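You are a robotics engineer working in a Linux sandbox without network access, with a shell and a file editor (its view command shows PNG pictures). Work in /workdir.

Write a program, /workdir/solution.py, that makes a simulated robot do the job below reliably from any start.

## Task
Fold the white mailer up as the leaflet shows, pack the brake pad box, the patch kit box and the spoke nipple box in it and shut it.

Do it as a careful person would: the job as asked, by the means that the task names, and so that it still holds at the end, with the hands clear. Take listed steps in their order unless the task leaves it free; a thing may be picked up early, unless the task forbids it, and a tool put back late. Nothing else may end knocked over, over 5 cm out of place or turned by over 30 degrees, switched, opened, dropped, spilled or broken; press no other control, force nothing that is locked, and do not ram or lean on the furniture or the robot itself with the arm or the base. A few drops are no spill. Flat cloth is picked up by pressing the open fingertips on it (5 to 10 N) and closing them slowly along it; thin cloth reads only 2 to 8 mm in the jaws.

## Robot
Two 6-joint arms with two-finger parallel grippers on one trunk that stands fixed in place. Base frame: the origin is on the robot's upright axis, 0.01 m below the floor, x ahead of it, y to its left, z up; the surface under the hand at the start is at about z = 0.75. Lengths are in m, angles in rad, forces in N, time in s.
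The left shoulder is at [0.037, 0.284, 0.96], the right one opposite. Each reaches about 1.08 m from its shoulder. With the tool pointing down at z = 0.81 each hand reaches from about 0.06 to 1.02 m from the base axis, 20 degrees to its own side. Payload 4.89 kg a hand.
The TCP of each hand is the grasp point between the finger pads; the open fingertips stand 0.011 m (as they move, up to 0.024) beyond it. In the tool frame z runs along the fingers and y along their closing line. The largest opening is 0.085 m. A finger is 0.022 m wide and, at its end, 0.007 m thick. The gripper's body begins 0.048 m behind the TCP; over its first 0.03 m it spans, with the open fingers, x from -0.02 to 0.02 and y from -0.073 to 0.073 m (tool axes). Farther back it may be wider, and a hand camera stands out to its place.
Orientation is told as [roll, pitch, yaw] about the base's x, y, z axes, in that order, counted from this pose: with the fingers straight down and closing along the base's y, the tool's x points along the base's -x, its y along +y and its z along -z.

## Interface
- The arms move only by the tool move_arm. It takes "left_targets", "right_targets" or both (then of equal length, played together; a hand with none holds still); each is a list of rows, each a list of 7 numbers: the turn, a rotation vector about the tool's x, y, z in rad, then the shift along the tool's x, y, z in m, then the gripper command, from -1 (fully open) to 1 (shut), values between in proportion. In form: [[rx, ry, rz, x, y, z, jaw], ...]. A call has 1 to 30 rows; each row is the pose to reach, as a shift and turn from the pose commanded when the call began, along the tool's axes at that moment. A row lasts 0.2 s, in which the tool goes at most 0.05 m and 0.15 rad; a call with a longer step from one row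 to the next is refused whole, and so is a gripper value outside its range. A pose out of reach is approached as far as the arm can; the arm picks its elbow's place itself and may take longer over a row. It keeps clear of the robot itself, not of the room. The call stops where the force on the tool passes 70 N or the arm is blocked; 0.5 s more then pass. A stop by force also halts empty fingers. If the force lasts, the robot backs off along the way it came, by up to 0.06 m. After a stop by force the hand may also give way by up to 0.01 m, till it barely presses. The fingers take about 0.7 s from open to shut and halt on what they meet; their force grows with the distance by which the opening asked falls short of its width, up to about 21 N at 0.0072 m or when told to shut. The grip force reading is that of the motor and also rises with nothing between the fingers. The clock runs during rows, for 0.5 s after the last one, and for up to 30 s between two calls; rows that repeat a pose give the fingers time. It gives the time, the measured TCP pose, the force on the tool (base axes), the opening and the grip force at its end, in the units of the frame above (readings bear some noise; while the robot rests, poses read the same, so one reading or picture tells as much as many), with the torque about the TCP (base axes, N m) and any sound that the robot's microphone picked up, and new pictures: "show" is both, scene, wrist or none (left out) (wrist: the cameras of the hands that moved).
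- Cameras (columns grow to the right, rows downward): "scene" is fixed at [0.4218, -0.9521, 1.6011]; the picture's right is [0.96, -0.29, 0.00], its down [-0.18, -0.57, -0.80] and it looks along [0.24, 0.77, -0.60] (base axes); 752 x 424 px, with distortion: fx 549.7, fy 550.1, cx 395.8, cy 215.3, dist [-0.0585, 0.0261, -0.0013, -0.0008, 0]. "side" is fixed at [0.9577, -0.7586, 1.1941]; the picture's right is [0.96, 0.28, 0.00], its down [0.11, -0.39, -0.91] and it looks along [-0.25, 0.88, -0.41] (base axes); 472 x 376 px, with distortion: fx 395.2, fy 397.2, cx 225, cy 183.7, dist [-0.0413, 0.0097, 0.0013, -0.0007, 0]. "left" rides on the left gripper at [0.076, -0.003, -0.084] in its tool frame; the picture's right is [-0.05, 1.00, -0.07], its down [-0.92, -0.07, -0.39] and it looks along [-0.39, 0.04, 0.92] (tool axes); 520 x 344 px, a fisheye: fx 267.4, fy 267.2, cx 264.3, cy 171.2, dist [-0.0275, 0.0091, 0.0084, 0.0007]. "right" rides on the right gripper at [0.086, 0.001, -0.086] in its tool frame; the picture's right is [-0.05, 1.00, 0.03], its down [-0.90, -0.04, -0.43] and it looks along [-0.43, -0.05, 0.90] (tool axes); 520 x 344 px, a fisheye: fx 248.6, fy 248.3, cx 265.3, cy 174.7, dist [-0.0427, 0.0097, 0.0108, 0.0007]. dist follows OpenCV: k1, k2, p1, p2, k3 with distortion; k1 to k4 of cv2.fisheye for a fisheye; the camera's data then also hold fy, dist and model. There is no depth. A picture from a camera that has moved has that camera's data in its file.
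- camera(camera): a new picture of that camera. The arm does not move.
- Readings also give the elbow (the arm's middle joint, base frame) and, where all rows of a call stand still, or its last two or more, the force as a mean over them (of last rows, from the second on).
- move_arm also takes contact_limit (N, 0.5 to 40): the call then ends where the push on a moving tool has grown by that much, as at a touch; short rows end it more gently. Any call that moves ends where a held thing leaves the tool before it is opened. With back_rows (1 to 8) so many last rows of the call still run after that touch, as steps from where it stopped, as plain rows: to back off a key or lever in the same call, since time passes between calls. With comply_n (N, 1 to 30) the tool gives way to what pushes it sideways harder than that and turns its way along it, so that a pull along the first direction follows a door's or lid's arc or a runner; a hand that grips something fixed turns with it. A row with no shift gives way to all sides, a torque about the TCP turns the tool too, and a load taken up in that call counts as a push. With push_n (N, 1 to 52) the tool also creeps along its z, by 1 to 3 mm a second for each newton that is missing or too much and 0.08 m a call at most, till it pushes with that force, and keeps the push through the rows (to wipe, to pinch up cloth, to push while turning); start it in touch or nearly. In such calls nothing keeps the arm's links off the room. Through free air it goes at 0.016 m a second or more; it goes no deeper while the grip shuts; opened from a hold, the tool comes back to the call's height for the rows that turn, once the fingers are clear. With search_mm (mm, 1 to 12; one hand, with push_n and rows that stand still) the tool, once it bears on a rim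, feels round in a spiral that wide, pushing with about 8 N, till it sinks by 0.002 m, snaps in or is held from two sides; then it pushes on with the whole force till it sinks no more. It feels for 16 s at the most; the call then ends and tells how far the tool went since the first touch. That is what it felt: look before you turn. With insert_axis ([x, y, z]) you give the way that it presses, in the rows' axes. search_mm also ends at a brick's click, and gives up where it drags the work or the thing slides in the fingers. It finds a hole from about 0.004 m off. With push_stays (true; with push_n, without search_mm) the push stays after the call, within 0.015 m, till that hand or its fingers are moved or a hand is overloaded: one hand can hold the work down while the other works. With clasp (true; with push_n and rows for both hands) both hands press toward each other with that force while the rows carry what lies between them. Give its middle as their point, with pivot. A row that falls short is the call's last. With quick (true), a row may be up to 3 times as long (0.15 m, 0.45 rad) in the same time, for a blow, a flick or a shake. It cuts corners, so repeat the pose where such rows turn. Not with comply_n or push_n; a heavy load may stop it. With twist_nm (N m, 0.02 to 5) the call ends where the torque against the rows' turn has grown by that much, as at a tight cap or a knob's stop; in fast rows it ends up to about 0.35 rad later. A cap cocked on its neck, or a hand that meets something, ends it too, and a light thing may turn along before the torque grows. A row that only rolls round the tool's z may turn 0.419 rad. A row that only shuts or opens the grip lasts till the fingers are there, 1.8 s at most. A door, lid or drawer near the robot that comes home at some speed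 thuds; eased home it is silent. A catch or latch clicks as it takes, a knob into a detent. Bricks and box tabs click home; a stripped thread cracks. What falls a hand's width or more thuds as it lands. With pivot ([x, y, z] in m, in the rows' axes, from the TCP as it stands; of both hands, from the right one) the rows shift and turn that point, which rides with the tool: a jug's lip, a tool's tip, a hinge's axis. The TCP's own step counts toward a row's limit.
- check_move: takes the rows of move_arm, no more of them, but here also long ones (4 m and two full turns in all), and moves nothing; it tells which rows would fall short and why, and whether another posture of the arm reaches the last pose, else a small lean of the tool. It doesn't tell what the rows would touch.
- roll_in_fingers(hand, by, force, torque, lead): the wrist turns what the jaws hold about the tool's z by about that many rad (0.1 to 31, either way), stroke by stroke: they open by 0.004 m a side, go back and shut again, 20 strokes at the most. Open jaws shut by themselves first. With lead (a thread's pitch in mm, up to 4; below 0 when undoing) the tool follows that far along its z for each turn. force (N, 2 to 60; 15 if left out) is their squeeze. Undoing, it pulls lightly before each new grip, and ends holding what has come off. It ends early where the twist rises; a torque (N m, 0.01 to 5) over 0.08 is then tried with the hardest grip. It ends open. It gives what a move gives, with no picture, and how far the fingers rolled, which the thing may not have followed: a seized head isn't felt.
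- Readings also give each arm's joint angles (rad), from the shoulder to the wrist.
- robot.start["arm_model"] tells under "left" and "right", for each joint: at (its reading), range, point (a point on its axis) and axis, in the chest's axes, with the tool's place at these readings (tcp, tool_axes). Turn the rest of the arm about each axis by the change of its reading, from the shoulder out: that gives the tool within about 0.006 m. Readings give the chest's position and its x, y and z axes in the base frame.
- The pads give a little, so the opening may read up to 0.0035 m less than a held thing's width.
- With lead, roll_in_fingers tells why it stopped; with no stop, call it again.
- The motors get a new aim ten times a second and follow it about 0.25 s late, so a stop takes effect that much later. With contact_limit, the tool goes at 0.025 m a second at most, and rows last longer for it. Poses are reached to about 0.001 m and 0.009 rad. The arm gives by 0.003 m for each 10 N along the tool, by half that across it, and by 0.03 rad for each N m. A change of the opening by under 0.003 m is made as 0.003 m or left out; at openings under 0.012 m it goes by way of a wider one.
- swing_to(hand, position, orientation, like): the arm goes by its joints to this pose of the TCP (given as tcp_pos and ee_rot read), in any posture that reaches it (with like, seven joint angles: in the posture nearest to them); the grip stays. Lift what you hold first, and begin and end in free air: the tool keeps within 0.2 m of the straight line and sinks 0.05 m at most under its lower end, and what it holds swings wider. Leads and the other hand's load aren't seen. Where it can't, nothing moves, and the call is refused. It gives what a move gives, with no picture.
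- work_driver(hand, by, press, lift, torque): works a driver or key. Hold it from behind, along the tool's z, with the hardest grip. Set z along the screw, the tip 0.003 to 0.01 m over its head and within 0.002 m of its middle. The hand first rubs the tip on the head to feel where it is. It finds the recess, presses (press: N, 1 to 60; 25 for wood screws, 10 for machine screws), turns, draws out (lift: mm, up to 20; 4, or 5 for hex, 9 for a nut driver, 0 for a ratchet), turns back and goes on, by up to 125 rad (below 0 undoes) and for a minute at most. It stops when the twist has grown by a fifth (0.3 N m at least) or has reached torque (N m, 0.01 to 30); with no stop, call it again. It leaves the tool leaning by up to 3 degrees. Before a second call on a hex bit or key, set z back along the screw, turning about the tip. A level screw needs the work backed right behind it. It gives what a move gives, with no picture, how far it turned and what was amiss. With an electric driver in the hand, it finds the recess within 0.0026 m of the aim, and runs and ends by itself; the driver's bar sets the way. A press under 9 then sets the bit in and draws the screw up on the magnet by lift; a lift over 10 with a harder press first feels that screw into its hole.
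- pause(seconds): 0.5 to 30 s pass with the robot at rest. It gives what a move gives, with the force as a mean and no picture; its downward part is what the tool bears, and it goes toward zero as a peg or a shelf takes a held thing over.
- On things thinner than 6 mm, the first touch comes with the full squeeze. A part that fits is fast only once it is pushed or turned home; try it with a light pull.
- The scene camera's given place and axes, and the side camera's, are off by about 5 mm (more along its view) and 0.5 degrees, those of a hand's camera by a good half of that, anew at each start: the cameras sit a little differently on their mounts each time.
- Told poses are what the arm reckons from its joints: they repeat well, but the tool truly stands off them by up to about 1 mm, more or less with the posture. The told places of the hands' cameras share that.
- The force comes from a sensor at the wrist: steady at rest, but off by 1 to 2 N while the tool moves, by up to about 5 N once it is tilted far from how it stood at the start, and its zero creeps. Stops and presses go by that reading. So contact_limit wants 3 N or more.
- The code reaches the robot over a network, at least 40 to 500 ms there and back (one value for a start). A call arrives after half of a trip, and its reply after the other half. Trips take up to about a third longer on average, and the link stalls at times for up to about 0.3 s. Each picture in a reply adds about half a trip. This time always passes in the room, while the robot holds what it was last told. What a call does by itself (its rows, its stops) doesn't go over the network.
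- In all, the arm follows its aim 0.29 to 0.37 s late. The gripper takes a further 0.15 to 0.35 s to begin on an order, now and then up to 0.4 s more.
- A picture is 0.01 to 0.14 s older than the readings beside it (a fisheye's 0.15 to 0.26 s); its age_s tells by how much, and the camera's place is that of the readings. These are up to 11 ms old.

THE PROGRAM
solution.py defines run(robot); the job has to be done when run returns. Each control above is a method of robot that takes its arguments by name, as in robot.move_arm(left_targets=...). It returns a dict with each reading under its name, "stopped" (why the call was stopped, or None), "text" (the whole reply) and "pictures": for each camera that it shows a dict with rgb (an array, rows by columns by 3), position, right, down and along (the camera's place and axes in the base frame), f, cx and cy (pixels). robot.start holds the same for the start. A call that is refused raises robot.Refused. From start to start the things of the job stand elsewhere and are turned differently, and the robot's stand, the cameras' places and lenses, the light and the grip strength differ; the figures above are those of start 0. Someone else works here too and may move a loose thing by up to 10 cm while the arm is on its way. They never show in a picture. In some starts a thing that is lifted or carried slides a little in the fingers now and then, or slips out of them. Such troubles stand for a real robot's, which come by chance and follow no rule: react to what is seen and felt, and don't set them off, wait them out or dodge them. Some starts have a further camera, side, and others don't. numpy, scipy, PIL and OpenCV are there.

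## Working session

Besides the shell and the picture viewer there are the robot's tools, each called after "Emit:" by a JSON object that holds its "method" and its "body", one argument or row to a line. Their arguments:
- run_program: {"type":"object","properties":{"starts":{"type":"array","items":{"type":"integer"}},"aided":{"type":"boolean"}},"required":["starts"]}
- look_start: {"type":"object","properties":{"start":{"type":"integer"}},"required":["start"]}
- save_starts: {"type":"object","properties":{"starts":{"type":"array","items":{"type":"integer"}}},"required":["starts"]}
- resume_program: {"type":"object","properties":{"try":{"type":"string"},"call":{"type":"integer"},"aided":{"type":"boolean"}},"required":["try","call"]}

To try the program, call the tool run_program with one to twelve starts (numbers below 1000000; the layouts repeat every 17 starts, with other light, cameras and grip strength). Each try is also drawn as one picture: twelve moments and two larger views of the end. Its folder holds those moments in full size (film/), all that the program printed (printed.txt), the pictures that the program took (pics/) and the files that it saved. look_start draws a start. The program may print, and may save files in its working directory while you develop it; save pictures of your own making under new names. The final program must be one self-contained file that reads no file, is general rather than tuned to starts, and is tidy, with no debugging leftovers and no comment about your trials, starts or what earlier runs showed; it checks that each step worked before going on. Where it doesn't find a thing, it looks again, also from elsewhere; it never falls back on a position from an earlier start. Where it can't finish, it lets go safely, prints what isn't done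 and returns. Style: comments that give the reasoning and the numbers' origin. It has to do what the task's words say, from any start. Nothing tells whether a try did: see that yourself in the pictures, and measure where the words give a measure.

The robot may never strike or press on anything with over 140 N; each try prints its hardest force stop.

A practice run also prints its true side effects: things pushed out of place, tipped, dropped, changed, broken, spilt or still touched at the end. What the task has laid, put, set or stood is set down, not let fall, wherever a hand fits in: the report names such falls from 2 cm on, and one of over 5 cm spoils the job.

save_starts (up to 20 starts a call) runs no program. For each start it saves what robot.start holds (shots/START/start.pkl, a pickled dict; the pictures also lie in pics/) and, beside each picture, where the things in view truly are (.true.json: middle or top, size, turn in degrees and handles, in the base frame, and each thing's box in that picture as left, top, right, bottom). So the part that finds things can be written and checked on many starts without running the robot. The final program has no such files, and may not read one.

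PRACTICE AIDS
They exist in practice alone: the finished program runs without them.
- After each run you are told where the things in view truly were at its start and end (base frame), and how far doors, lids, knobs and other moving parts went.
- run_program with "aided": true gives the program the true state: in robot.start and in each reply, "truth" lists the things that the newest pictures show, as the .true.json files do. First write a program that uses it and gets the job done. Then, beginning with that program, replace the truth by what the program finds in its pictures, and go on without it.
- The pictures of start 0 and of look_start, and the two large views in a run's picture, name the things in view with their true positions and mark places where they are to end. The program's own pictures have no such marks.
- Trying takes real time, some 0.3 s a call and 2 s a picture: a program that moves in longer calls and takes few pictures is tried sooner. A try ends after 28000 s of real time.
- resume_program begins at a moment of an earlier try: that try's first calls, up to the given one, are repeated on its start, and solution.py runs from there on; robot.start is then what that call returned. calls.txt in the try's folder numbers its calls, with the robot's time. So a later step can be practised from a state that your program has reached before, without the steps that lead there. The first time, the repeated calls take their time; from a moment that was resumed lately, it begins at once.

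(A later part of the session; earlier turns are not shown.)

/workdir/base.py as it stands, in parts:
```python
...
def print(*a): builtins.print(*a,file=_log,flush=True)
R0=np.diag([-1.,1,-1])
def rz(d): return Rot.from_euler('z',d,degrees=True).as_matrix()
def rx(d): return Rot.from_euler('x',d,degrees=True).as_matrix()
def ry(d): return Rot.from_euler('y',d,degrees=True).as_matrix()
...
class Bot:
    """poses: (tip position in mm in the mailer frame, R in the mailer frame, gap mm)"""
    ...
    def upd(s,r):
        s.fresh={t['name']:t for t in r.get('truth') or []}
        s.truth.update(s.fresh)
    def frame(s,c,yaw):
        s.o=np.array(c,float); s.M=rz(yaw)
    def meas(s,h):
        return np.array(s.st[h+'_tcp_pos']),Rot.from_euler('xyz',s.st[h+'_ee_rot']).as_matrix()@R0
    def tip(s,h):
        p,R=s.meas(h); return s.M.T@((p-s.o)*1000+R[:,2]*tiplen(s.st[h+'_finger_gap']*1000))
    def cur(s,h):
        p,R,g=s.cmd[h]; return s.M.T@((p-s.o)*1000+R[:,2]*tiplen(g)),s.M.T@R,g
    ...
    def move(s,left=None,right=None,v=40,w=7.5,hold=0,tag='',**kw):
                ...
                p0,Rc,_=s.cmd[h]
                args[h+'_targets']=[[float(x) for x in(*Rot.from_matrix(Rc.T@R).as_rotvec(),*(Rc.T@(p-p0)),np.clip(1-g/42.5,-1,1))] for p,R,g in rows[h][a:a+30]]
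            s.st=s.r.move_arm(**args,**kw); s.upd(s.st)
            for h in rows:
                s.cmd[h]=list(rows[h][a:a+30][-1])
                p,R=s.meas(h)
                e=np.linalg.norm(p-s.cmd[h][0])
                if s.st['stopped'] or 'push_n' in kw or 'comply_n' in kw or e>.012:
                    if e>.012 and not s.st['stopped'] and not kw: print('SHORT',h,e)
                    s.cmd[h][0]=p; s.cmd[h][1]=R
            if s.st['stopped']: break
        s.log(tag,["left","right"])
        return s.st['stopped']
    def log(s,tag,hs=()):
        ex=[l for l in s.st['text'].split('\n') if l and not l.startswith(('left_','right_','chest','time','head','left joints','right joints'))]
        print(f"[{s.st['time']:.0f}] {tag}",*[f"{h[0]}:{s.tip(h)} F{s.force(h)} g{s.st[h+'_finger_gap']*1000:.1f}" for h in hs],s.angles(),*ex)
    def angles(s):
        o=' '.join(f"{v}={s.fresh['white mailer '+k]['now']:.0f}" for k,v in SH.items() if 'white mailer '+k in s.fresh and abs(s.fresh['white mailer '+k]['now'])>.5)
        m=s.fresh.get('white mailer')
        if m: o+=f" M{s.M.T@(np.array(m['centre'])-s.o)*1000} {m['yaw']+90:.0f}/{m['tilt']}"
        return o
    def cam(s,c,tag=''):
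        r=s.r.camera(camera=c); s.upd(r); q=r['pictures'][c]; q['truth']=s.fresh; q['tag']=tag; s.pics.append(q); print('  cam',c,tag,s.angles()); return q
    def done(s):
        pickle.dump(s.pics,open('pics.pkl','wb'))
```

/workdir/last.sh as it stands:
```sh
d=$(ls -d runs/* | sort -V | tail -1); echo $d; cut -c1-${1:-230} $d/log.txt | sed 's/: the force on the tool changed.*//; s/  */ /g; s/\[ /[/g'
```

```bash
cd /workdir && sed -i 's/s.log(tag,\["left","right"\])/if tag: s.log(tag,list(rows))/' base.py && cat > e.py <<'E'
def run(robot):
    b=Bot(robot); b.frame([.609,.0145,.7495],14.7)
    D=R0
    Rr=rx(25)@D
    def arc(a,r=57):
        t=50 if a<110 else 50-(a-110)*.75
        R=ry(-t)@D
        c=np.array([-56.3-r*np.cos(np.radians(a))-1.5*np.sin(np.radians(a)),50,1.5+r*np.sin(np.radians(a))-1.5*np.cos(np.radians(a))])
        return (c-R@[-11,0,0],R,0)
    p,R,_=arc(-8)
    b.move(left=[(p+[-20,0,60],R,0)],right=[([30,-110,60],Rr,0)])
    b.move(left=[(p+[-20,0,0],R,0)],right=[([30,-110,12],Rr,0)],hold=2)
    b.move(right=[([30,-110,-5],Rr,0)],v=2,contact_limit=5)
    b.move(right=[b.cur('right')],hold=3,push_n=20,push_stays=True,tag='push')
    b.move(left=[arc(-8)],v=10)
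    a0=-8
    def to(a,wait=1.5):
        nonlocal a0
        b.move(left=[arc(x) for x in np.linspace(a0,a,int(abs(a-a0)/8)+2)[1:]]); a0=a
        b.st=robot.pause(seconds=wait); b.upd(b.st); print(a,wait,b.truth['white mailer front wall']['now'],b.st['left_contact_force'],b.angles())
    to(-8)
    for a,back in((30,-8),(50,-8),(70,0),(90,10)):
        to(a); to(back)
    to(10,20)
    to(90);to(90,20);to(20);to(20,20)
    to(90);to(20);to(90);to(20)
    for a,back in((110,40),(130,50),(150,55),(170,60)):
        to(a); to(back)
    to(60,30);to(60,30)
    for a in(100,110,120,130,140,150,160): to(a)
    to(60)
    b.done()
E
cat base.py e.py > solution.py
```

```text
(no output)
```

Emit:
{"method": "run_program", "body": {
  "starts": [0],
  "aided": true
}}

```text
start 0: the program ran to its end; ended at 271 s after 77 calls; force stops 0; side effects: mailer right side is still touched; picture: runs/007_start0/film.png
truly, at the start (base frame, m): white mailer middle [0.609, 0.014, 0.751], turned -75.0 degrees; brake pad box middle [0.556, 0.347, 0.758], turned 41.0 degrees; white mailer inside top [0.613, 0.015, 0.753], turned -75.0 degrees; patch kit box middle [0.716, -0.285, 0.757], turned -100.0 degrees; spoke nipple box middle [0.855, -0.164, 0.758], turned -88.0 degrees; white mailer left wall top middle [0.568, 0.171, 0.751], turned to 0.0 degrees (shut 90.0, open 0.0); white mailer left inner wall middle [0.559, 0.205, 0.751], turned to 0.0 degrees (shut 90.0, open 0.0); white mailer left outer wall middle [0.577, 0.136, 0.751], turned to -0.0 degrees (shut 90.0, open 0.0); white mailer left back ear middle [0.665, 0.148, 0.751], turned to 0.0 degrees (shut 90.0, open 0.0); white mailer left front ear middle [0.495, 0.103, 0.751], turned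 to -0.0 degrees (shut 90.0, open 0.0); white mailer left lid wing middle [0.753, 0.162, 0.751], turned to 0.0 degrees (shut 90.0, open 0.0); white mailer back wall middle [0.695, 0.037, 0.751], turned to -0.0 degrees (shut 90.0, open 0.0); white mailer front wall middle [0.523, -0.008, 0.751], turned to -0.0 degrees (shut 90.0, open 0.0); white mailer right inner wall middle [0.659, -0.176, 0.751], turned to 0.0 degrees (shut 90.0, open 0.0); white mailer lid middle [0.78, 0.059, 0.751], turned to -0.0 degrees (shut 90.0, open 0.0); white mailer right wall top middle [0.65, -0.142, 0.751], turned to 0.0 degrees (shut 90.0, open 0.0)
truly, at the end (base frame, m): white mailer middle [0.62, 0.024, 0.751], turned -80.0 degrees; brake pad box middle [0.556, 0.347, 0.758], turned 41.0 degrees; white mailer inside top [0.624, 0.025, 0.753], turned -80.0 degrees; patch kit box middle [0.716, -0.285, 0.757], turned -100.0 degrees; spoke nipple box middle [0.855, -0.164, 0.758], turned -88.0 degrees; white mailer right outer wall middle [0.642, -0.1, 0.751], turned to 0.0 degrees (shut 90.0, open 0.0); white mailer right wall top middle [0.648, -0.135, 0.751], turned to 0.2 degrees (shut 90.0, open 0.0); white mailer right back ear middle [0.726, -0.074, 0.752], turned to 2.6 degrees (shut 90.0, open 0.0); white mailer front wall middle [0.532, 0.009, 0.751], turned to 0.2 degrees (shut 90.0, open 0.0); white mailer right inner wall middle [0.654, -0.17, 0.751], turned to -0.0 degrees (shut 90.0, open 0.0); white mailer left front ear middle [0.514, 0.122, 0.751], turned to -0.0 degrees (shut 90.0, open 0.0); white mailer right front ear middle [0.553, -0.104, 0.752], turned to 0.5 degrees (shut 90.0, open 0.0); white mailer back wall middle [0.708, 0.04, 0.751], turned to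 0.1 degrees (shut 90.0, open 0.0); white mailer right lid wing middle [0.812, -0.05, 0.752], turned to 0.8 degrees (shut 90.0, open 0.0); white mailer left outer wall middle [0.598, 0.148, 0.751], turned to 0.2 degrees (shut 90.0, open 0.0); white mailer left wall top middle [0.592, 0.184, 0.752], turned to 0.0 degrees (shut 90.0, open 0.0)
truly, parts that move: white mailer left wall top turns from 90 (shut) to 0 (open) degrees: 0 at the start, 0 to 0.1 on the way, 0 at the end; white mailer left inner wall turns from 90 (shut) to 0 (open) degrees: 0 at the start, 0 to 0 on the way, 0 at the end; white mailer left outer wall turns from 90 (shut) to 0 (open) degrees: -0 at the start, -0 to 0.3 on the way, 0.2 at the end; white mailer left back ear turns from 90 (shut) to 0 (open) degrees: 0 at the start, 0 to 0 on the way, 0 at the end; white mailer left front ear turns from 90 (shut) to 0 (open) degrees: -0 at the start, -0 to -0 on the way, -0 at the end; white mailer left lid wing turns from 90 (shut) to 0 (open) degrees: 0 at the start, 0 to 0 on the way, 0 at the end; white mailer back wall turns from 90 (shut) to 0 (open) degrees: -0 at the start, -0 to 3.3 on the way, 0.1 at the end; white mailer front wall turns from 90 (shut) to 0 (open) degrees: -0 at the start, -0 to 9 on the way, 0.2 at the end
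```

```bash
cd /workdir; sh last.sh
```

```text
runs/007_start0
[7] push r:[31.6 -107.4 2.8] F[-4.1 -4.4 19.3] g0.0 M[1.6 2.2 1.5] 15/0
-8 1.5 0.0 [-2.5, 2.1, -1.8] M[1.6 2.2 1.5] 15/0
30 1.5 7.7 [-6.3, 2.8, -3.4] F=8 B=2 rW=5 rfE=9 rbE=10 rO=10 M[5.7 2.1 18.5] 13/10
-8 1.5 1.2 [-1.6, 1.5, -1.3] F=1 rW=1 rfE=1 rbE=1 M[6. 3.1 1.5] 13/0
50 1.5 9.0 [-8.4, 3.3, -3.8] F=9 B=3 rW=7 rfE=15 rbE=15 rO=17 M[14. 2. 28.5] 10/17
-8 1.5 0.3 [-2.2, 1.4, -1.4] rW=1 rbE=3 M[14. 6.1 1.5] 10/0
70 1.5 0.3 [-2.0, 1.5, -2.0] rW=1 rbE=3 M[14. 6.1 1.5] 10/0
0 1.5 0.3 [-1.6, 1.7, -1.2] rW=1 rbE=3 M[14. 6.1 1.5] 10/0
90 1.5 0.3 [-2.1, 1.6, -1.5] rW=1 rbE=3 M[14. 6.1 1.5] 10/0
10 1.5 0.3 [-1.5, 1.6, -1.7] rW=1 rbE=3 M[14. 6.1 1.5] 10/0
10 20 0.3 [-1.4, 1.5, -1.4] rW=1 rbE=3 M[14. 6.1 1.5] 10/0
90 1.5 0.3 [-2.0, 1.6, -1.7] rW=1 rbE=3 M[14. 6.1 1.5] 10/0
90 20 0.3 [-2.0, 1.6, -1.6] rW=1 rbE=3 M[14. 6.1 1.5] 10/0
20 1.5 0.3 [-1.7, 1.9, -1.1] rW=1 rbE=3 M[14. 6.1 1.5] 10/0
20 20 0.3 [-1.4, 2.1, -1.2] rW=1 rbE=3 M[14. 6.1 1.5] 10/0
90 1.5 0.3 [-1.9, 1.6, -2.0] rW=1 rbE=3 M[13.1 6.4 1.5] 10/0
20 1.5 0.3 [-1.0, 2.0, -1.8] rW=1 rbE=3 M[13.1 6.4 1.5] 10/0
90 1.5 0.3 [-1.8, 1.9, -2.2] rW=1 rbE=3 M[13.1 6.4 1.5] 10/0
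20 1.5 0.3 [-1.3, 2.2, -1.4] rW=1 rbE=3 M[13.1 6.4 1.5] 10/0
110 1.5 0.3 [-1.9, 2.0, -2.0] rW=1 rbE=3 M[13.1 6.4 1.5] 10/0
40 1.5 0.3 [-1.3, 2.1, -1.5] rW=1 rbE=3 M[13.1 6.4 1.5] 10/0
130 1.5 0.3 [-1.6, 1.3, -2.1] rW=1 rbE=3 M[13.1 6.4 1.5] 10/0
50 1.5 0.3 [-0.8, 2.2, -1.7] rW=1 rbE=3 M[13.1 6.4 1.5] 10/0
150 1.5 0.3 [-1.0, 0.7, -1.4] rW=1 rbE=3 M[13.1 6.4 1.5] 10/0
55 1.5 0.3 [-1.2, 2.1, -1.6] rW=1 rbE=3 M[13.1 6.4 1.5] 10/0
170 1.5 0.3 [-0.6, 0.4, -0.6] rbE=3 M[13.1 6.4 1.5] 10/0
60 1.5 0.3 [-1.2, 1.9, -1.8] rW=1 rbE=3 M[13.1 6.4 1.5] 10/0
60 30 0.3 [-1.0, 2.0, -1.5] rW=1 rbE=3 M[13.1 6.4 1.5] 10/0
60 30 0.2 [-1.0, 2.0, -1.8] rW=1 rbE=3 M[13.1 6.4 1.5] 10/0
100 1.5 0.2 [-1.6, 1.8, -2.1] rW=1 rbE=3 M[13.1 6.4 1.5] 10/0
110 1.5 0.2 [-2.0, 2.0, -2.3] rW=1 rbE=3 M[13.1 6.4 1.5] 10/0
120 1.5 0.2 [-1.3, 1.8, -2.4] rW=1 rbE=3 M[13.1 6.4 1.5] 10/0
130 1.5 0.2 [-1.5, 1.8, -2.4] rW=1 rbE=3 M[13.1 6.4 1.5] 10/0
140 1.5 0.2 [-1.4, 0.9, -2.1] rW=1 rbE=3 M[13.1 6.4 1.5] 10/0
150 1.5 0.2 [-1.2, 1.2, -1.4] rW=1 rbE=3 M[13.1 6.4 1.5] 10/0
160 1.5 0.2 [-0.6, 1.1, -1.2] rW=1 rbE=3 M[13.1 6.4 1.5] 10/0
60 1.5 0.2 [-1.5, 2.1, -2.1] rW=1 rbE=3 M[13.1 6.4 1.5] 10/0
```

```bash
cd /workdir && sed -i 's/\[30,-110,/[22,-45,/g; s/push_n=20/push_n=30/; s/Rr=rx(25)/Rr=rx(15)/; s/,b.angles())/,b.truth["white mailer"]["tilt"])/' e.py && cat base.py e.py > solution.py
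```

```text
(no output)
```

Emit:
{"method": "run_program", "body": {
  "starts": [0],
  "aided": true
}}

```text
start 0: the program ran to its end; ended at 271 s after 77 calls; force stops 0; side effects: mailer is still touched; picture: runs/008_start0/film.png
truly, at the start (base frame, m): white mailer middle [0.609, 0.014, 0.751], turned -75.0 degrees; brake pad box middle [0.556, 0.347, 0.758], turned 41.0 degrees; white mailer inside top [0.613, 0.015, 0.753], turned -75.0 degrees; patch kit box middle [0.716, -0.285, 0.757], turned -100.0 degrees; spoke nipple box middle [0.855, -0.164, 0.758], turned -88.0 degrees; white mailer left wall top middle [0.568, 0.171, 0.751], turned to 0.0 degrees (shut 90.0, open 0.0); white mailer left inner wall middle [0.559, 0.205, 0.751], turned to 0.0 degrees (shut 90.0, open 0.0); white mailer left outer wall middle [0.577, 0.136, 0.751], turned to -0.0 degrees (shut 90.0, open 0.0); white mailer left back ear middle [0.665, 0.148, 0.751], turned to 0.0 degrees (shut 90.0, open 0.0); white mailer left front ear middle [0.495, 0.103, 0.751], turned to -0.0 degrees (shut 90.0, open 0.0); white mailer left lid wing middle [0.753, 0.162, 0.751], turned to 0.0 degrees (shut 90.0, open 0.0); white mailer back wall middle [0.695, 0.037, 0.751], turned to -0.0 degrees (shut 90.0, open 0.0); white mailer front wall middle [0.523, -0.008, 0.751], turned to -0.0 degrees (shut 90.0, open 0.0); white mailer right inner wall middle [0.659, -0.176, 0.751], turned to 0.0 degrees (shut 90.0, open 0.0); white mailer lid middle [0.78, 0.059, 0.751], turned to -0.0 degrees (shut 90.0, open 0.0); white mailer right wall top middle [0.65, -0.142, 0.751], turned to 0.0 degrees (shut 90.0, open 0.0)
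truly, at the end (base frame, m): white mailer middle [0.612, 0.019, 0.751], turned -76.0 degrees; brake pad box middle [0.556, 0.347, 0.758], turned 41.0 degrees; white mailer inside top [0.616, 0.02, 0.753], turned -76.0 degrees; patch kit box middle [0.716, -0.285, 0.757], turned -100.0 degrees; spoke nipple box middle [0.855, -0.164, 0.758], turned -88.0 degrees; white mailer front wall middle [0.558, 0.005, 0.783], turned to 90.6 degrees (shut 90.0, open 0.0); white mailer right outer wall middle [0.642, -0.104, 0.751], turned to 0.0 degrees (shut 90.0, open 0.0); white mailer left front ear middle [0.517, 0.108, 0.783], turned to -38.7 degrees (shut 90.0, open 0.0); white mailer back wall middle [0.699, 0.039, 0.751], turned to 0.0 degrees (shut 90.0, open 0.0); white mailer right back ear middle [0.724, -0.073, 0.751], turned to 0.0 degrees (shut 90.0, open 0.0); white mailer right front ear middle [0.568, -0.105, 0.783], turned to -38.7 degrees (shut 90.0, open 0.0); white mailer right wall top middle [0.65, -0.139, 0.751], turned to -0.0 degrees (shut 90.0, open 0.0); white mailer right inner wall middle [0.658, -0.173, 0.751], turned to -0.0 degrees (shut 90.0, open 0.0); white mailer left outer wall middle [0.583, 0.141, 0.751], turned to 0.1 degrees (shut 90.0, open 0.0); white mailer lid middle [0.784, 0.06, 0.751], turned to -0.0 degrees (shut 90.0, open 0.0); white mailer right lid wing middle [0.809, -0.043, 0.751], turned to 0.0 degrees (shut 90.0, open 0.0)
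truly, parts that move: white mailer left wall top turns from 90 (shut) to 0 (open) degrees: 0 at the start, 0 to 0 on the way, -0 at the end; white mailer left inner wall turns from 90 (shut) to 0 (open) degrees: 0 at the start, 0 to 0 on the way, 0 at the end; white mailer left outer wall turns from 90 (shut) to 0 (open) degrees: -0 at the start, -0 to 0.1 on the way, 0.1 at the end; white mailer left back ear turns from 90 (shut) to 0 (open) degrees: 0 at the start, 0 to 0 on the way, 0 at the end; white mailer left front ear turns from 90 (shut) to 0 (open) degrees: -0 at the start, -75.3 to -0 on the way, -38.7 at the end; white mailer left lid wing turns from 90 (shut) to 0 (open) degrees: 0 at the start, 0 to 0 on the way, 0 at the end; white mailer back wall turns from 90 (shut) to 0 (open) degrees: -0 at the start, -0 to -0 on the way, 0 at the end; white mailer front wall turns from 90 (shut) to 0 (open) degrees: -0 at the start, -0 to 160.3 on the way, 90.6 at the end
```

```bash
cd /workdir; sh last.sh
```

```text
runs/008_start0
[8] push r:[23.7 -43.6 2.3] F[-5.7 -5.7 27.4] g0.0 M[1.3 1.2 1.5] 15/0
-8 1.5 0.0 [-2.3, 1.3, -1.9] 0
30 1.5 29.6 [-2.6, 3.2, -5.6] 0
-8 1.5 12.7 [-2.0, 1.8, -1.5] 0
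50 1.5 47.2 [-4.3, 3.3, -4.4] 0
-8 1.5 22.8 [-1.9, 1.9, -1.5] 0
70 1.5 66.6 [-5.7, 2.1, -2.7] 0
0 1.5 33.9 [-1.6, 1.9, -1.1] 0
90 1.5 85.8 [-4.9, 1.1, -0.4] 0
10 1.5 44.9 [-1.7, 1.8, -1.3] 0
10 20 44.9 [-1.7, 1.7, -1.3] 0
90 1.5 85.5 [-4.6, 1.0, -0.4] 0
90 20 85.4 [-4.1, 1.4, -0.6] 0
20 1.5 49.0 [-1.6, 2.0, -1.4] 0
20 20 49.0 [-1.6, 1.9, -1.4] 0
90 1.5 85.0 [-4.2, 0.8, -0.3] 0
20 1.5 49.0 [-0.8, 2.1, -1.7] 0
90 1.5 84.9 [-4.1, 0.6, -1.8] 0
20 1.5 49.0 [-1.2, 2.0, -1.6] 0
110 1.5 105.0 [-3.7, 1.0, 0.2] 0
40 1.5 57.1 [-1.2, 2.2, -1.6] 0
130 1.5 125.7 [-4.2, 0.6, -1.2] 0
50 1.5 68.6 [-1.2, 2.2, -1.6] 0
150 1.5 142.6 [-6.1, -1.9, 5.0] 0
55 1.5 79.6 [-1.2, 1.8, -1.7] 0
170 1.5 160.3 [-3.9, -0.3, 12.7] 0
60 1.5 90.5 [-1.0, 2.0, -1.9] 0
60 30 90.5 [-1.2, 1.7, -2.1] 0
60 30 90.5 [-1.0, 2.2, -2.1] 0
100 1.5 94.3 [-2.2, 2.2, -2.2] 0
110 1.5 103.8 [-2.9, 2.1, -2.6] 0
120 1.5 115.0 [-2.2, 1.9, -1.9] 0
130 1.5 125.8 [-2.6, 1.2, -1.7] 0
140 1.5 136.0 [-3.1, -0.3, -1.2] 0
150 1.5 146.4 [-3.1, 2.2, -0.2] 0
160 1.5 155.1 [-4.5, 1.3, 3.4] 0
60 1.5 90.6 [-1.2, 2.1, -1.9] 0
```

```bash
cd /workdir
cat > kin.py <<'E'
import numpy as np
def ik(h,p,R):
    """UR posture of the start. returns q(6), points (shoulder, elbow, P4out, P4, W), reach"""
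    s=1 if h=='right' else -1
    B=np.array([.06,-.42*s,.96]); z=R[:,2]; W=p-.242*z
    d=W-B; r=np.hypot(d[0],d[1]); a=np.arctan2(d[1],d[0])-s*np.arcsin(min(1,.127/r))
    e=np.array([np.cos(a),np.sin(a),0]); n=s*np.array([-e[1],e[0],0]); k=np.array([0,0,1.])
    a5=-(z@k)*e+(z@e)*k; a5/=np.linalg.norm(a5)
    q5=np.arccos(np.clip(z@n,-1,1))
    P4=W-.1*a5; u=(P4-B)@e; v=(P4-B)@k; D=np.hypot(u,v)
    q3=np.arccos(np.clip((D*D-.425**2-.392**2)/(2*.425*.392),-1,1))
    q2=np.arctan2(u,v)-np.arctan2(.392*np.sin(q3),.425+.392*np.cos(q3))
    q4=q2+q3+np.arctan2(a5@k,a5@e)
    x0=-a5; q6=s*np.arctan2(np.cross(x0,R[:,0])@z,x0@R[:,0])
    El=B+.425*(np.sin(q2)*e+np.cos(q2)*k)
    return np.array([s*a,q2,q3,q4,q5,q6]),dict(S=B+.138*n,E2=El+.138*n,E=El,P3=P4-.127*n,P4=P4,W=W),D
if __name__=='__main__':
    from scipy.spatial.transform import Rotation as Rot
    R0=np.diag([-1.,1,-1])
    print(ik('left',np.array([0.4997, 0.0412, 1.0702]),Rot.from_euler('xyz',[0.009, -1.166, -1.583]).as_matrix()@R0)[0],[0.051, 0.072, 2.126, 2.309, 0.408, -1.452])
    print(ik('right',np.array([0.4997, -0.1497, 0.9498]),Rot.from_euler('xyz',[0.0, -0.003, -1.566]).as_matrix()@R0)[0],[0.29, 0.131, 1.944, 2.075, 1.574, 1.855])
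    print(ik('right',np.array([0.8118,0.0304,0.8295]),Rot.from_euler('xyz',[0,10,15],degrees=True).as_matrix()@R0)[2])
E
python3 kin.py
```

```text
[ 0.06595963  0.08293011  2.12341312  2.35349505  0.40946454 -1.41445653] [0.051, 0.072, 2.126, 2.309, 0.408, -1.452]
[0.30396041 0.13536423 1.939186   2.07366607 1.57366308 1.86996168] [0.29, 0.131, 1.944, 2.075, 1.574, 1.855]
0.8191341188663083
```

Emit:
{"method": "save_starts", "body": {
  "starts": [17,18,23,27,34,40,44,1006,1010,50007]
}}

```text
shots/17: start.pkl, pics/000_scene.true.json, pics/000_right.true.json, pics/000_left.true.json, pics/000_side.true.json
shots/18: start.pkl, pics/000_scene.true.json, pics/000_right.true.json, pics/000_left.true.json, pics/000_side.true.json
shots/23: start.pkl, pics/000_scene.true.json, pics/000_right.true.json, pics/000_left.true.json, pics/000_side.true.json
shots/27: start.pkl, pics/000_scene.true.json, pics/000_right.true.json, pics/000_left.true.json, pics/000_side.true.json
shots/34: start.pkl, pics/000_scene.true.json, pics/000_right.true.json, pics/000_left.true.json, pics/000_side.true.json
shots/40: start.pkl, pics/000_scene.true.json, pics/000_right.true.json, pics/000_left.true.json, pics/000_side.true.json
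shots/44: start.pkl, pics/000_scene.true.json, pics/000_right.true.json, pics/000_left.true.json, pics/000_side.true.json
shots/1006: start.pkl, pics/000_scene.true.json, pics/000_right.true.json, pics/000_left.true.json, pics/000_side.true.json
shots/1010: start.pkl, pics/000_scene.true.json, pics/000_right.true.json, pics/000_left.true.json, pics/000_side.true.json
shots/50007: start.pkl, pics/000_scene.true.json, pics/000_right.true.json, pics/000_left.true.json, pics/000_side.true.json
```

```bash
cd /workdir && python3 - <<'E'
import pickle,json,glob
for s in [0,17,34,1,18,6,23,40,10,27,44,50007,1006,1010]:
    seen={}
    for f in glob.glob(f'shots/{s}/pics/*.true.json'):
        for t in json.load(open(f))['things']: seen[t['name']]=t
    m=seen['white mailer']
    print(s,s%17,m['centre'],m['size'],m['yaw'],*[(seen[n]['centre'][:2],seen[n]['size'],seen[n]['yaw']) for n in ['brake pad box','patch kit box','spoke nipple box'] if n in seen])
E
```

```text
0 0 [0.609, 0.014, 0.751] [0.186, 0.113, 0.003] -75.0 ([0.556, 0.347], [0.086, 0.043, 0.016], 41.0) ([0.716, -0.285], [0.065, 0.039, 0.015], -100.0) ([0.855, -0.164], [0.056, 0.041, 0.017], -88.0)
17 0 [0.609, 0.014, 0.751] [0.186, 0.113, 0.003] -75.0 ([0.556, 0.347], [0.086, 0.043, 0.016], 41.0) ([0.716, -0.285], [0.065, 0.039, 0.015], -100.0) ([0.855, -0.164], [0.056, 0.041, 0.017], -88.0)
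34 0 [0.609, 0.014, 0.751] [0.186, 0.113, 0.003] -75.0 ([0.556, 0.347], [0.086, 0.043, 0.016], 41.0) ([0.716, -0.285], [0.065, 0.039, 0.015], -100.0) ([0.855, -0.164], [0.056, 0.041, 0.017], -88.0)
1 1 [0.626, 0.003, 0.736] [0.186, 0.113, 0.003] -104.0 ([0.707, 0.321], [0.078, 0.039, 0.015], 83.0) ([0.574, -0.282], [0.067, 0.04, 0.016], -117.0) ([0.653, -0.294], [0.059, 0.043, 0.016], -92.0)
18 1 [0.626, 0.003, 0.736] [0.186, 0.113, 0.003] -104.0 ([0.707, 0.321], [0.078, 0.039, 0.015], 83.0) ([0.574, -0.282], [0.067, 0.04, 0.016], -117.0) ([0.653, -0.294], [0.059, 0.043, 0.016], -92.0)
6 6 [0.734, 0.07, 0.74] [0.186, 0.113, 0.003] -107.0 ([0.689, 0.392], [0.086, 0.043, 0.016], -142.0) ([0.754, -0.305], [0.071, 0.042, 0.017], -79.0) ([0.828, -0.284], [0.056, 0.04, 0.016], -69.0)
23 6 [0.734, 0.07, 0.74] [0.186, 0.113, 0.003] -107.0 ([0.689, 0.392], [0.086, 0.043, 0.016], -142.0) ([0.754, -0.305], [0.071, 0.042, 0.017], -79.0) ([0.828, -0.284], [0.056, 0.04, 0.016], -69.0)
40 6 [0.734, 0.07, 0.74] [0.186, 0.113, 0.003] -107.0 ([0.689, 0.392], [0.086, 0.043, 0.016], -142.0) ([0.754, -0.305], [0.071, 0.042, 0.017], -79.0) ([0.828, -0.284], [0.056, 0.04, 0.016], -69.0)
10 10 [0.377, 0.022, 0.742] [0.186, 0.113, 0.003] -54.0 ([0.361, 0.431], [0.086, 0.043, 0.017], -29.0) ([0.435, -0.257], [0.076, 0.045, 0.016], -90.0) ([0.528, -0.222], [0.055, 0.04, 0.017], -95.0)
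27 10 [0.377, 0.022, 0.742] [0.186, 0.113, 0.003] -54.0 ([0.361, 0.431], [0.086, 0.043, 0.017], -29.0) ([0.435, -0.257], [0.076, 0.045, 0.016], -90.0) ([0.528, -0.222], [0.055, 0.04, 0.017], -95.0)
44 10 [0.377, 0.022, 0.742] [0.186, 0.113, 0.003] -54.0 ([0.361, 0.431], [0.086, 0.043, 0.017], -29.0) ([0.435, -0.257], [0.076, 0.045, 0.016], -90.0) ([0.528, -0.222], [0.055, 0.04, 0.017], -95.0)
50007 10 [0.377, 0.022, 0.742] [0.186, 0.113, 0.003] -54.0 ([0.361, 0.431], [0.086, 0.043, 0.017], -29.0) ([0.435, -0.257], [0.076, 0.045, 0.016], -90.0) ([0.528, -0.222], [0.055, 0.04, 0.017], -95.0)
1006 3 [0.581, 0.047, 0.738] [0.186, 0.113, 0.003] -93.0 ([0.728, 0.329], [0.078, 0.039, 0.016], 144.0) ([0.55, -0.243], [0.068, 0.041, 0.016], -144.0) ([0.624, -0.326], [0.053, 0.038, 0.016], -118.0)
1010 7 [0.395, -0.101, 0.744] [0.186, 0.113, 0.003] -58.0 ([0.42, 0.211], [0.076, 0.038, 0.016], -86.0) ([0.381, -0.386], [0.075, 0.045, 0.017], -85.0) ([0.473, -0.386], [0.059, 0.043, 0.016], -131.0)
```

```bash
cd /workdir && cat >> base.py <<'E'
PIV={'back wall':(56.3,0),'front wall':(-56.3,0),'left back ear':(89.6,90),'left front ear':(-89.7,90),'left inner wall':(0,165.15),'left lid wing':(174.85,82.1),'left outer wall':(0,93.4),'left wall top':(0,158.25),'lid':(121.4,0),'tuck flap':(230.9,0)}
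PIV.update({k.replace('left','right'):(v[0],-v[1]) for k,v in PIV.items() if 'left' in k})
def trueframe(b,z=None):
    A=[];B=[]
    T=b.fresh
    for k,v in PIV.items():
        t=T.get('white mailer '+k)
        if t and (z is None or t['pivot'][2]<z+.003): A.append(v);B.append(t['pivot'])
    m=T['white mailer']
    A.append((0,0));B.append(m['centre'])
    A=np.array(A)/1000;B=np.array(B)
    a=(A[:,0]+1j*A[:,1]);c=B[:,0]+1j*B[:,1]
    r=((c-c.mean())*np.conj(a-a.mean())).sum()+.004*np.exp(1j*np.radians(m['yaw']+90)); r/=abs(r)
    o=c.mean()-r*a.mean()
    b.frame([o.real,o.imag,z or (m['centre'][2]-.0015+sum(m['foot_top_z'])-.003)/3],np.degrees(np.angle(r)))
    print('frame',b.o*1000,round(np.degrees(np.angle(r)),2))
def sd(a): return np.sin(np.radians(a))
def cd(a): return np.cos(np.radians(a))
V=lambda *a: np.array(a,float)
def press(b,h,n):
    R=b.cmd[h][1]
    b.move(**{h:[b.cur(h)]},hold=4,push_n=n,push_stays=True,insert_axis=[float(x) for x in R.T@[0,0,-1]],tag='press')
def wait(b,t,tag='wait'):
    b.st=b.r.pause(seconds=t); b.upd(b.st); b.log(tag)
def rel(b,h,d):
    p,R,g=b.cur(h); return (p+d,R,g)
E
cat > e.py <<'E'
def walls(b):
    D=R0; z0=b.o[2]
    # front, stage 1
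    Rr=rx(25)@D
    b.move(left=[([-145,60,60],D,0)],right=[([5,-45,60],Rr,0)])
    b.move(left=[([-145,60,8],D,0)],right=[([5,-45,9],Rr,0)],hold=1)
    press(b,'right',35)
    z=b.tip('left')[2]+.6 if b.move(left=[([-145,60,-4],D,0)],v=2,contact_limit=3,tag='table') else .3
    b.move(left=[([-140,60,z],D,0)],v=3,hold=1)
    b.move(left=[([-122,60,z],D,0)],v=1.5,contact_limit=4,tag='edge')
    e=b.tip('left'); r=64.7; H=e+[r,0,0]
    for A in((0,8,16,24),(32,40,48,56),(64,72,80,88)):
        b.move(left=[(H+(r-2.2-a/88)*V(-cd(a),0,sd(a)),D,0) for a in A],v=5,tag='lift')
    b.move(left=[rel(b,'left',[0,0,15]),([0,130,90],D,0)],tag='off')
    # back, stage 1
    Rr=rx(20)@ry(-20)@D; Rl=ry(-12)@rz(-90)@D
    b.move(right=[rel(b,'right',[0,0,15]),([-10,-35,20],Rr,0),([-10,-35,12],Rr,0)],left=[([0,130,90],D,0),([252,103,50],Rl,0),([252,103,10],Rl,0)])
    press(b,'right',35); trueframe(b,z0)
    b.move(left=[([252,101,-4],Rl,0)],v=2,contact_limit=3,tag='table'); z=b.tip('left')[2]+.5
    b.move(left=[([252,96,z],Rl,0)],v=3,hold=1)
    b.move(left=[([252,78,z],Rl,0)],v=1.5,contact_limit=3,tag='edge')
    y=b.tip('left')[1]; r=252-56.3
    for A in((0,4,8,12,16,20),range(25,65,5),range(65,111,5)):
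        b.move(left=[(V(56.3+r*cd(a),y-3-a/20,z+r*sd(a)),Rl,0) for a in A],v=9,tag='lift')
    b.move(left=[rel(b,'left',[0,20,0]),rel(b,'left',[0,90,0])],tag='off')
    # stage 2
    Rr=rx(20)@D
    b.move(right=[rel(b,'right',[0,0,30]),([0,-195,40],Rr,0),([0,-195,8],Rr,0)])
    press(b,'right',30); trueframe(b,z0)
    Rl=rx(-60)@rz(-90)@D
    def back(a,y=112): return (V(56.3,y,1.5)+130*V(cd(a),0,sd(a))+(1.5+9*abs(sd(a))+9.5*abs(cd(a)))*V(sd(a),0,-cd(a)),Rl,0)
    b.move(left=[back(38,180),back(38)],tag='under')
    b.cam('left')
    b.move(left=[back(a) for a in range(40,151,5)],tag='over')
    for t in(1,4,15): wait(b,t)
    b.move(left=[back(a) for a in range(150,59,-10)]+[back(60,180)],tag='rest')
    b.cam('right')
    def front(a,r=52): return (V(-56.3,50,1.5)+r*V(-cd(a),0,sd(a))+1.5*V(-sd(a),0,-cd(a))+[-11,0,0],D,0)
    trueframe(b,z0)
    b.move(left=[([-60,200,120],D,0),([-125,50,90],D,0),([-125,50,35],D,0)])
    b.cam('left')
    b.move(left=[front(a) for a in range(50,151,5)],tag='over')
    for t in(20,): wait(b,t)
    b.move(left=[front(a) for a in range(150,59,-10)]+[([-125,50,120],D,0)],tag='rest')
    b.move(right=[rel(b,'right',[0,0,120])],tag='free')
    b.cam('left')
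def run(robot):
    b=Bot(robot); trueframe(b)
    walls(b)
    b.done()
E
cat base.py e.py > solution.py
```

```text
(no output)
```

Emit:
{"method": "run_program", "body": {
  "starts": [0],
  "aided": true
}}

```text
start 0: the program ran to its end; ended at 114 s after 36 calls; force stops 0; side effects: none; picture: runs/010_start0/film.png
truly, at the start (base frame, m): white mailer middle [0.609, 0.014, 0.751], turned -75.0 degrees; brake pad box middle [0.556, 0.347, 0.758], turned 41.0 degrees; white mailer inside top [0.613, 0.015, 0.753], turned -75.0 degrees; patch kit box middle [0.716, -0.285, 0.757], turned -100.0 degrees; spoke nipple box middle [0.855, -0.164, 0.758], turned -88.0 degrees; white mailer left wall top middle [0.568, 0.171, 0.751], turned to 0.0 degrees (shut 90.0, open 0.0); white mailer left inner wall middle [0.559, 0.205, 0.751], turned to 0.0 degrees (shut 90.0, open 0.0); white mailer left outer wall middle [0.577, 0.136, 0.751], turned to -0.0 degrees (shut 90.0, open 0.0); white mailer left back ear middle [0.665, 0.148, 0.751], turned to 0.0 degrees (shut 90.0, open 0.0); white mailer left front ear middle [0.495, 0.103, 0.751], turned to -0.0 degrees (shut 90.0, open 0.0); white mailer left lid wing middle [0.753, 0.162, 0.751], turned to 0.0 degrees (shut 90.0, open 0.0); white mailer back wall middle [0.695, 0.037, 0.751], turned to -0.0 degrees (shut 90.0, open 0.0); white mailer front wall middle [0.523, -0.008, 0.751], turned to -0.0 degrees (shut 90.0, open 0.0); white mailer right inner wall middle [0.659, -0.176, 0.751], turned to 0.0 degrees (shut 90.0, open 0.0); white mailer lid middle [0.78, 0.059, 0.751], turned to -0.0 degrees (shut 90.0, open 0.0); white mailer right wall top middle [0.65, -0.142,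 0.751], turned to 0.0 degrees (shut 90.0, open 0.0)
truly, at the end (base frame, m): white mailer middle [0.597, 0.021, 0.751], turned -79.0 degrees; brake pad box middle [0.556, 0.347, 0.758], turned 41.0 degrees; white mailer inside top [0.601, 0.021, 0.753], turned -79.0 degrees; patch kit box middle [0.716, -0.285, 0.757], turned -100.0 degrees; spoke nipple box middle [0.855, -0.164, 0.758], turned -88.0 degrees; white mailer right inner wall middle [0.636, -0.173, 0.751], turned to 0.2 degrees (shut 90.0, open 0.0); white mailer right wall top middle [0.629, -0.138, 0.751], turned to -0.2 degrees (shut 90.0, open 0.0); white mailer right outer wall middle [0.622, -0.103, 0.751], turned to 0.0 degrees (shut 90.0, open 0.0); white mailer front wall middle [0.51, 0.003, 0.751], turned to 0.4 degrees (shut 90.0, open 0.0); white mailer left front ear middle [0.488, 0.116, 0.751], turned to 0.0 degrees (shut 90.0, open 0.0); white mailer right back ear middle [0.706, -0.075, 0.751], turned to 0.0 degrees (shut 90.0, open 0.0); white mailer right front ear middle [0.534, -0.109, 0.751], turned to 0.0 degrees (shut 90.0, open 0.0); white mailer left outer wall middle [0.572, 0.144, 0.751], turned to 0.0 degrees (shut 90.0, open 0.0); white mailer left wall top middle [0.565, 0.179, 0.751], turned to -0.0 degrees (shut 90.0, open 0.0); white mailer right lid wing middle [0.791, -0.048, 0.751], turned to 0.0 degrees (shut 90.0, open 0.0); white mailer left inner wall middle [0.558, 0.214, 0.751], turned to -0.0 degrees (shut 90.0, open 0.0)
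truly, parts that move: white mailer left wall top turns from 90 (shut) to 0 (open) degrees: 0 at the start, 0 to 0 on the way, -0 at the end; white mailer left inner wall turns from 90 (shut) to 0 (open) degrees: 0 at the start, 0 to 0 on the way, -0 at the end; white mailer left outer wall turns from 90 (shut) to 0 (open) degrees: -0 at the start, -0 to -0 on the way, 0 at the end; white mailer left back ear turns from 90 (shut) to 0 (open) degrees: 0 at the start, 0 to 0 on the way, 0 at the end; white mailer left front ear turns from 90 (shut) to 0 (open) degrees: -0 at the start, -0 to -0 on the way, 0 at the end; white mailer left lid wing turns from 90 (shut) to 0 (open) degrees: 0 at the start, 0 to 0 on the way, 0 at the end; white mailer back wall turns from 90 (shut) to 0 (open) degrees: -0 at the start, -0 to -0 on the way, -0 at the end; white mailer front wall turns from 90 (shut) to 0 (open) degrees: -0 at the start, -0 to 0.4 on the way, 0.4 at the end
```

```bash
cd /workdir; sh last.sh
```

```text
runs/010_start0
frame [609.3 14.3 749.8] 14.66
[5] press r:[5. -45. 2.4] F[-10.5 0.3 35.3] g0.0 M[-0.4 -0.3 1.2] 15/0
[7] table l:[-146.6 60.4 -4. ] F[-0.4 0.3 0.4] g0.0 M[-0.4 -0.3 1.2] 15/0
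[11] edge l:[-131.3 60.7 0.6] F[-0.3 0.2 -0.1] g0.0 M[1.8 0.2 1.2] 14/0 stopped in row 9 (left hand)
[13] lift l:[-123.2 60.4 25.3] F[-0.3 0.2 -0.5] g0.0 M[1.8 0.2 1.2] 14/0
[16] lift l:[-100.5 60.3 50.8] F[-0.3 0.2 0. ] g0.0 M[1.8 0.2 1.2] 14/0
[18] lift l:[-67.8 60.7 61.8] F[-0.8 0.1 -0.2] g0.0 M[1.8 0.2 1.2] 14/0
[20] off l:[0.7 129.8 90. ] F[0.1 0.3 0.1] g0.0 M[2.8 -0.1 1.2] 14/0
[25] press r:[-9. -35.4 5.4] F[-5.7 -1.5 36.1] g0.0 M[-9. 10.3 1.2] 12/0
frame [597.8 21.7 749.8] 11.5
[27] table l:[253.8 103.6 0.3] F[0.1 0.4 0.4] g0.0 M[0.2 0.3 1.2] 12/0 stopped in row 7 (left hand)
[30] edge l:[252.3 93.7 0.4] F[-0.4 0.8 -1. ] g0.0 M[0.2 0.3 1.2] 12/0 stopped in row 4 (left hand)
[33] lift l:[240.8 89.5 68.2] F[-0.5 0.8 -1.4] g0.0 M[0.2 0.3 1.2] 12/0
[37] lift l:[154.7 87.3 170.9] F[0. 0.5 -1.1] g0.0 M[0.2 0.3 1.2] 12/0
[42] lift l:[-9.9 85.3 185.8] F[0. 0.7 -0.7] g0.0 M[0.2 0.3 1.2] 12/0
[43] off l:[-10.6 175.3 186.3] F[-0.1 0.1 -1. ] g0.0 M[0.2 0.3 1.2] 12/0
[46] press r:[-0.8 -195. 2.2] F[-6. 2.5 31.4] g0.0 M[-1. -0.5 1.2] 12/0
frame [597.3 21.3 749.8] 11.53
[49] under l:[167.6 112.2 70.3] F[1.5 4. -0.4] g0.0 M[-0.3 -0.3 1.2] 12/0
 cam left M[-0.3 -0.3 1.2] 12/0
[54] over l:[-49. 112.4 79.6] F[1.3 2.9 -0.1] g0.0 M[-0.3 -0.3 1.2] 12/0
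[56] wait M[-0.3 -0.3 1.2] 12/0
[60] wait M[-0.3 -0.3 1.2] 12/0
[76] wait M[-0.3 -0.3 1.2] 12/0
[79] rest l:[133.6 179.9 108.2] F[1.3 2.8 -0.5] g0.0 M[-0.3 -0.3 1.2] 12/0
 cam right M[-0.3 -0.3 1.2] 12/0
frame [597.2 21.3 749.8] 11.54
 cam left M[-0.3 -0.2 1.2] 12/0
[89] over l:[-22.7 50.5 29.5] F[-0.3 0.5 -0.1] g0.0 M[-0.3 -0.2 1.2] 12/0
[110] wait M[-0.3 -0.2 1.2] 12/0
[113] rest l:[-125.3 50.4 120.6] F[0.3 0.3 -0.7] g0.0 M[-0.3 -0.2 1.2] 12/0
SHORT right 0.012396773773849384
[114] free r:[0.1 -192.8 109.9] F[-0.6 0.1 -1.1] g0.0 M[-0.3 -0.2 1.2] 11/0
 cam left M[-0.3 -0.2 1.2] 11/0
```

```bash
cd /workdir && cat >> base.py <<'E'
def sync(b,h):
    p,R=b.meas(h); b.cmd[h][0]=p; b.cmd[h][1]=R
def leave(b,h,d,tag=''):
    b.move(**{h:[rel(b,h,d)]},v=15,tag=tag); sync(b,h)
def pushpath(b,h,steps,axis,n,tag='',hold=0,v=9,**kw):
    R=b.cmd[h][1]
    return b.move(**{h:[rel(b,h,d) for d in steps]},v=v,hold=hold,push_n=float(n),insert_axis=[float(x) for x in R.T@b.M@np.array(axis,float)],tag=tag,**kw)
E
sed -i "s/if e>.012 and not s.st\['stopped'\] and not kw/if e>.02 and not s.st['stopped'] and not kw/" base.py
python3 - <<'E'
s=open('e.py').read()
a=s.index("    press(b,'right',35)\n"); c=s.index("    # stage 2")
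s=s[:a]+'''    press(b,'right',30)
    z=b.tip('left')[2]+1 if b.move(left=[([-140,60,-4],D,0)],v=2,contact_limit=3,tag='table') else .3
    b.move(left=[([-136,60,z],D,0)],v=3,hold=1)
    pushpath(b,'left',[V(0,0,0)],[1,0,0],9,hold=3,tag='edge')
    r=64.7; arc=lambda a:r*V(-cd(a),0,sd(a))
    for a in range(0,90,15):
        pushpath(b,'left',[arc(a+k)-arc(a) for k in(3,6,9,12,15)],-arc(a+7.5)/r,9,tag='lift')
    leave(b,'left',[0,0,20]); b.move(left=[([0,130,90],D,0)],tag='off')
    # back, stage 1
    Rr=rx(20)@ry(-20)@D; Rl=ry(-12)@rz(-90)@D
    leave(b,'right',[0,0,25])
    b.move(right=[([-10,-35,20],Rr,0),([-10,-35,12],Rr,0)],left=[([252,98,50],Rl,0),([252,98,10],Rl,0)])
    press(b,'right',35); trueframe(b,z0)
    b.move(left=[([252,96,-4],Rl,0)],v=2,contact_limit=3,tag='table'); z=b.tip('left')[2]+.8
    b.move(left=[([252,93,z],Rl,0)],v=3,hold=1,tag='near')
    pushpath(b,'left',[V(0,0,0)],[0,-1,0],4,hold=3,tag='edge')
    r=252-56.3; arc=lambda a:r*V(cd(a),0,sd(a))
    a0=0
    for A in((2,4,8,12,16,20),range(25,65,5),range(65,111,5)):
        pushpath(b,'left',[arc(a)-arc(a0) for a in A],[0,-1,0],4,tag='lift'); a0=A[-1]
    leave(b,'left',[0,40,0]);b.move(left=[rel(b,'left',[0,60,0])],tag='off')
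'''+s[c:]
s=s.replace("b.move(right=[rel(b,'right',[0,0,30]),","leave(b,'right',[0,0,30]); b.move(right=[")
s=s.replace("    b.move(right=[rel(b,'right',[0,0,120])],tag='free')\n","""    leave(b,'right',[0,0,120],tag='free')
""")
s=s.replace("    walls(b)\n","""    walls(b)
    for y in(200,270):
        b.move(left=[([-60,y,120],R0,0),([20,y,40],R0,0),([20,y,8],R0,0)],tag='zero')
        pushpath(b,'left',[V(0,0,0)],[0,0,-1],15,hold=3,tag='press')
        for d in(-20,20): pushpath(b,'left',[V(0,d,0)],[0,0,-1],15,v=3,tag='drag')
        leave(b,'left',[0,0,40])
""")
open('e.py','w').write(s)
E
cat base.py e.py > solution.py
```

```text
(no output)
```

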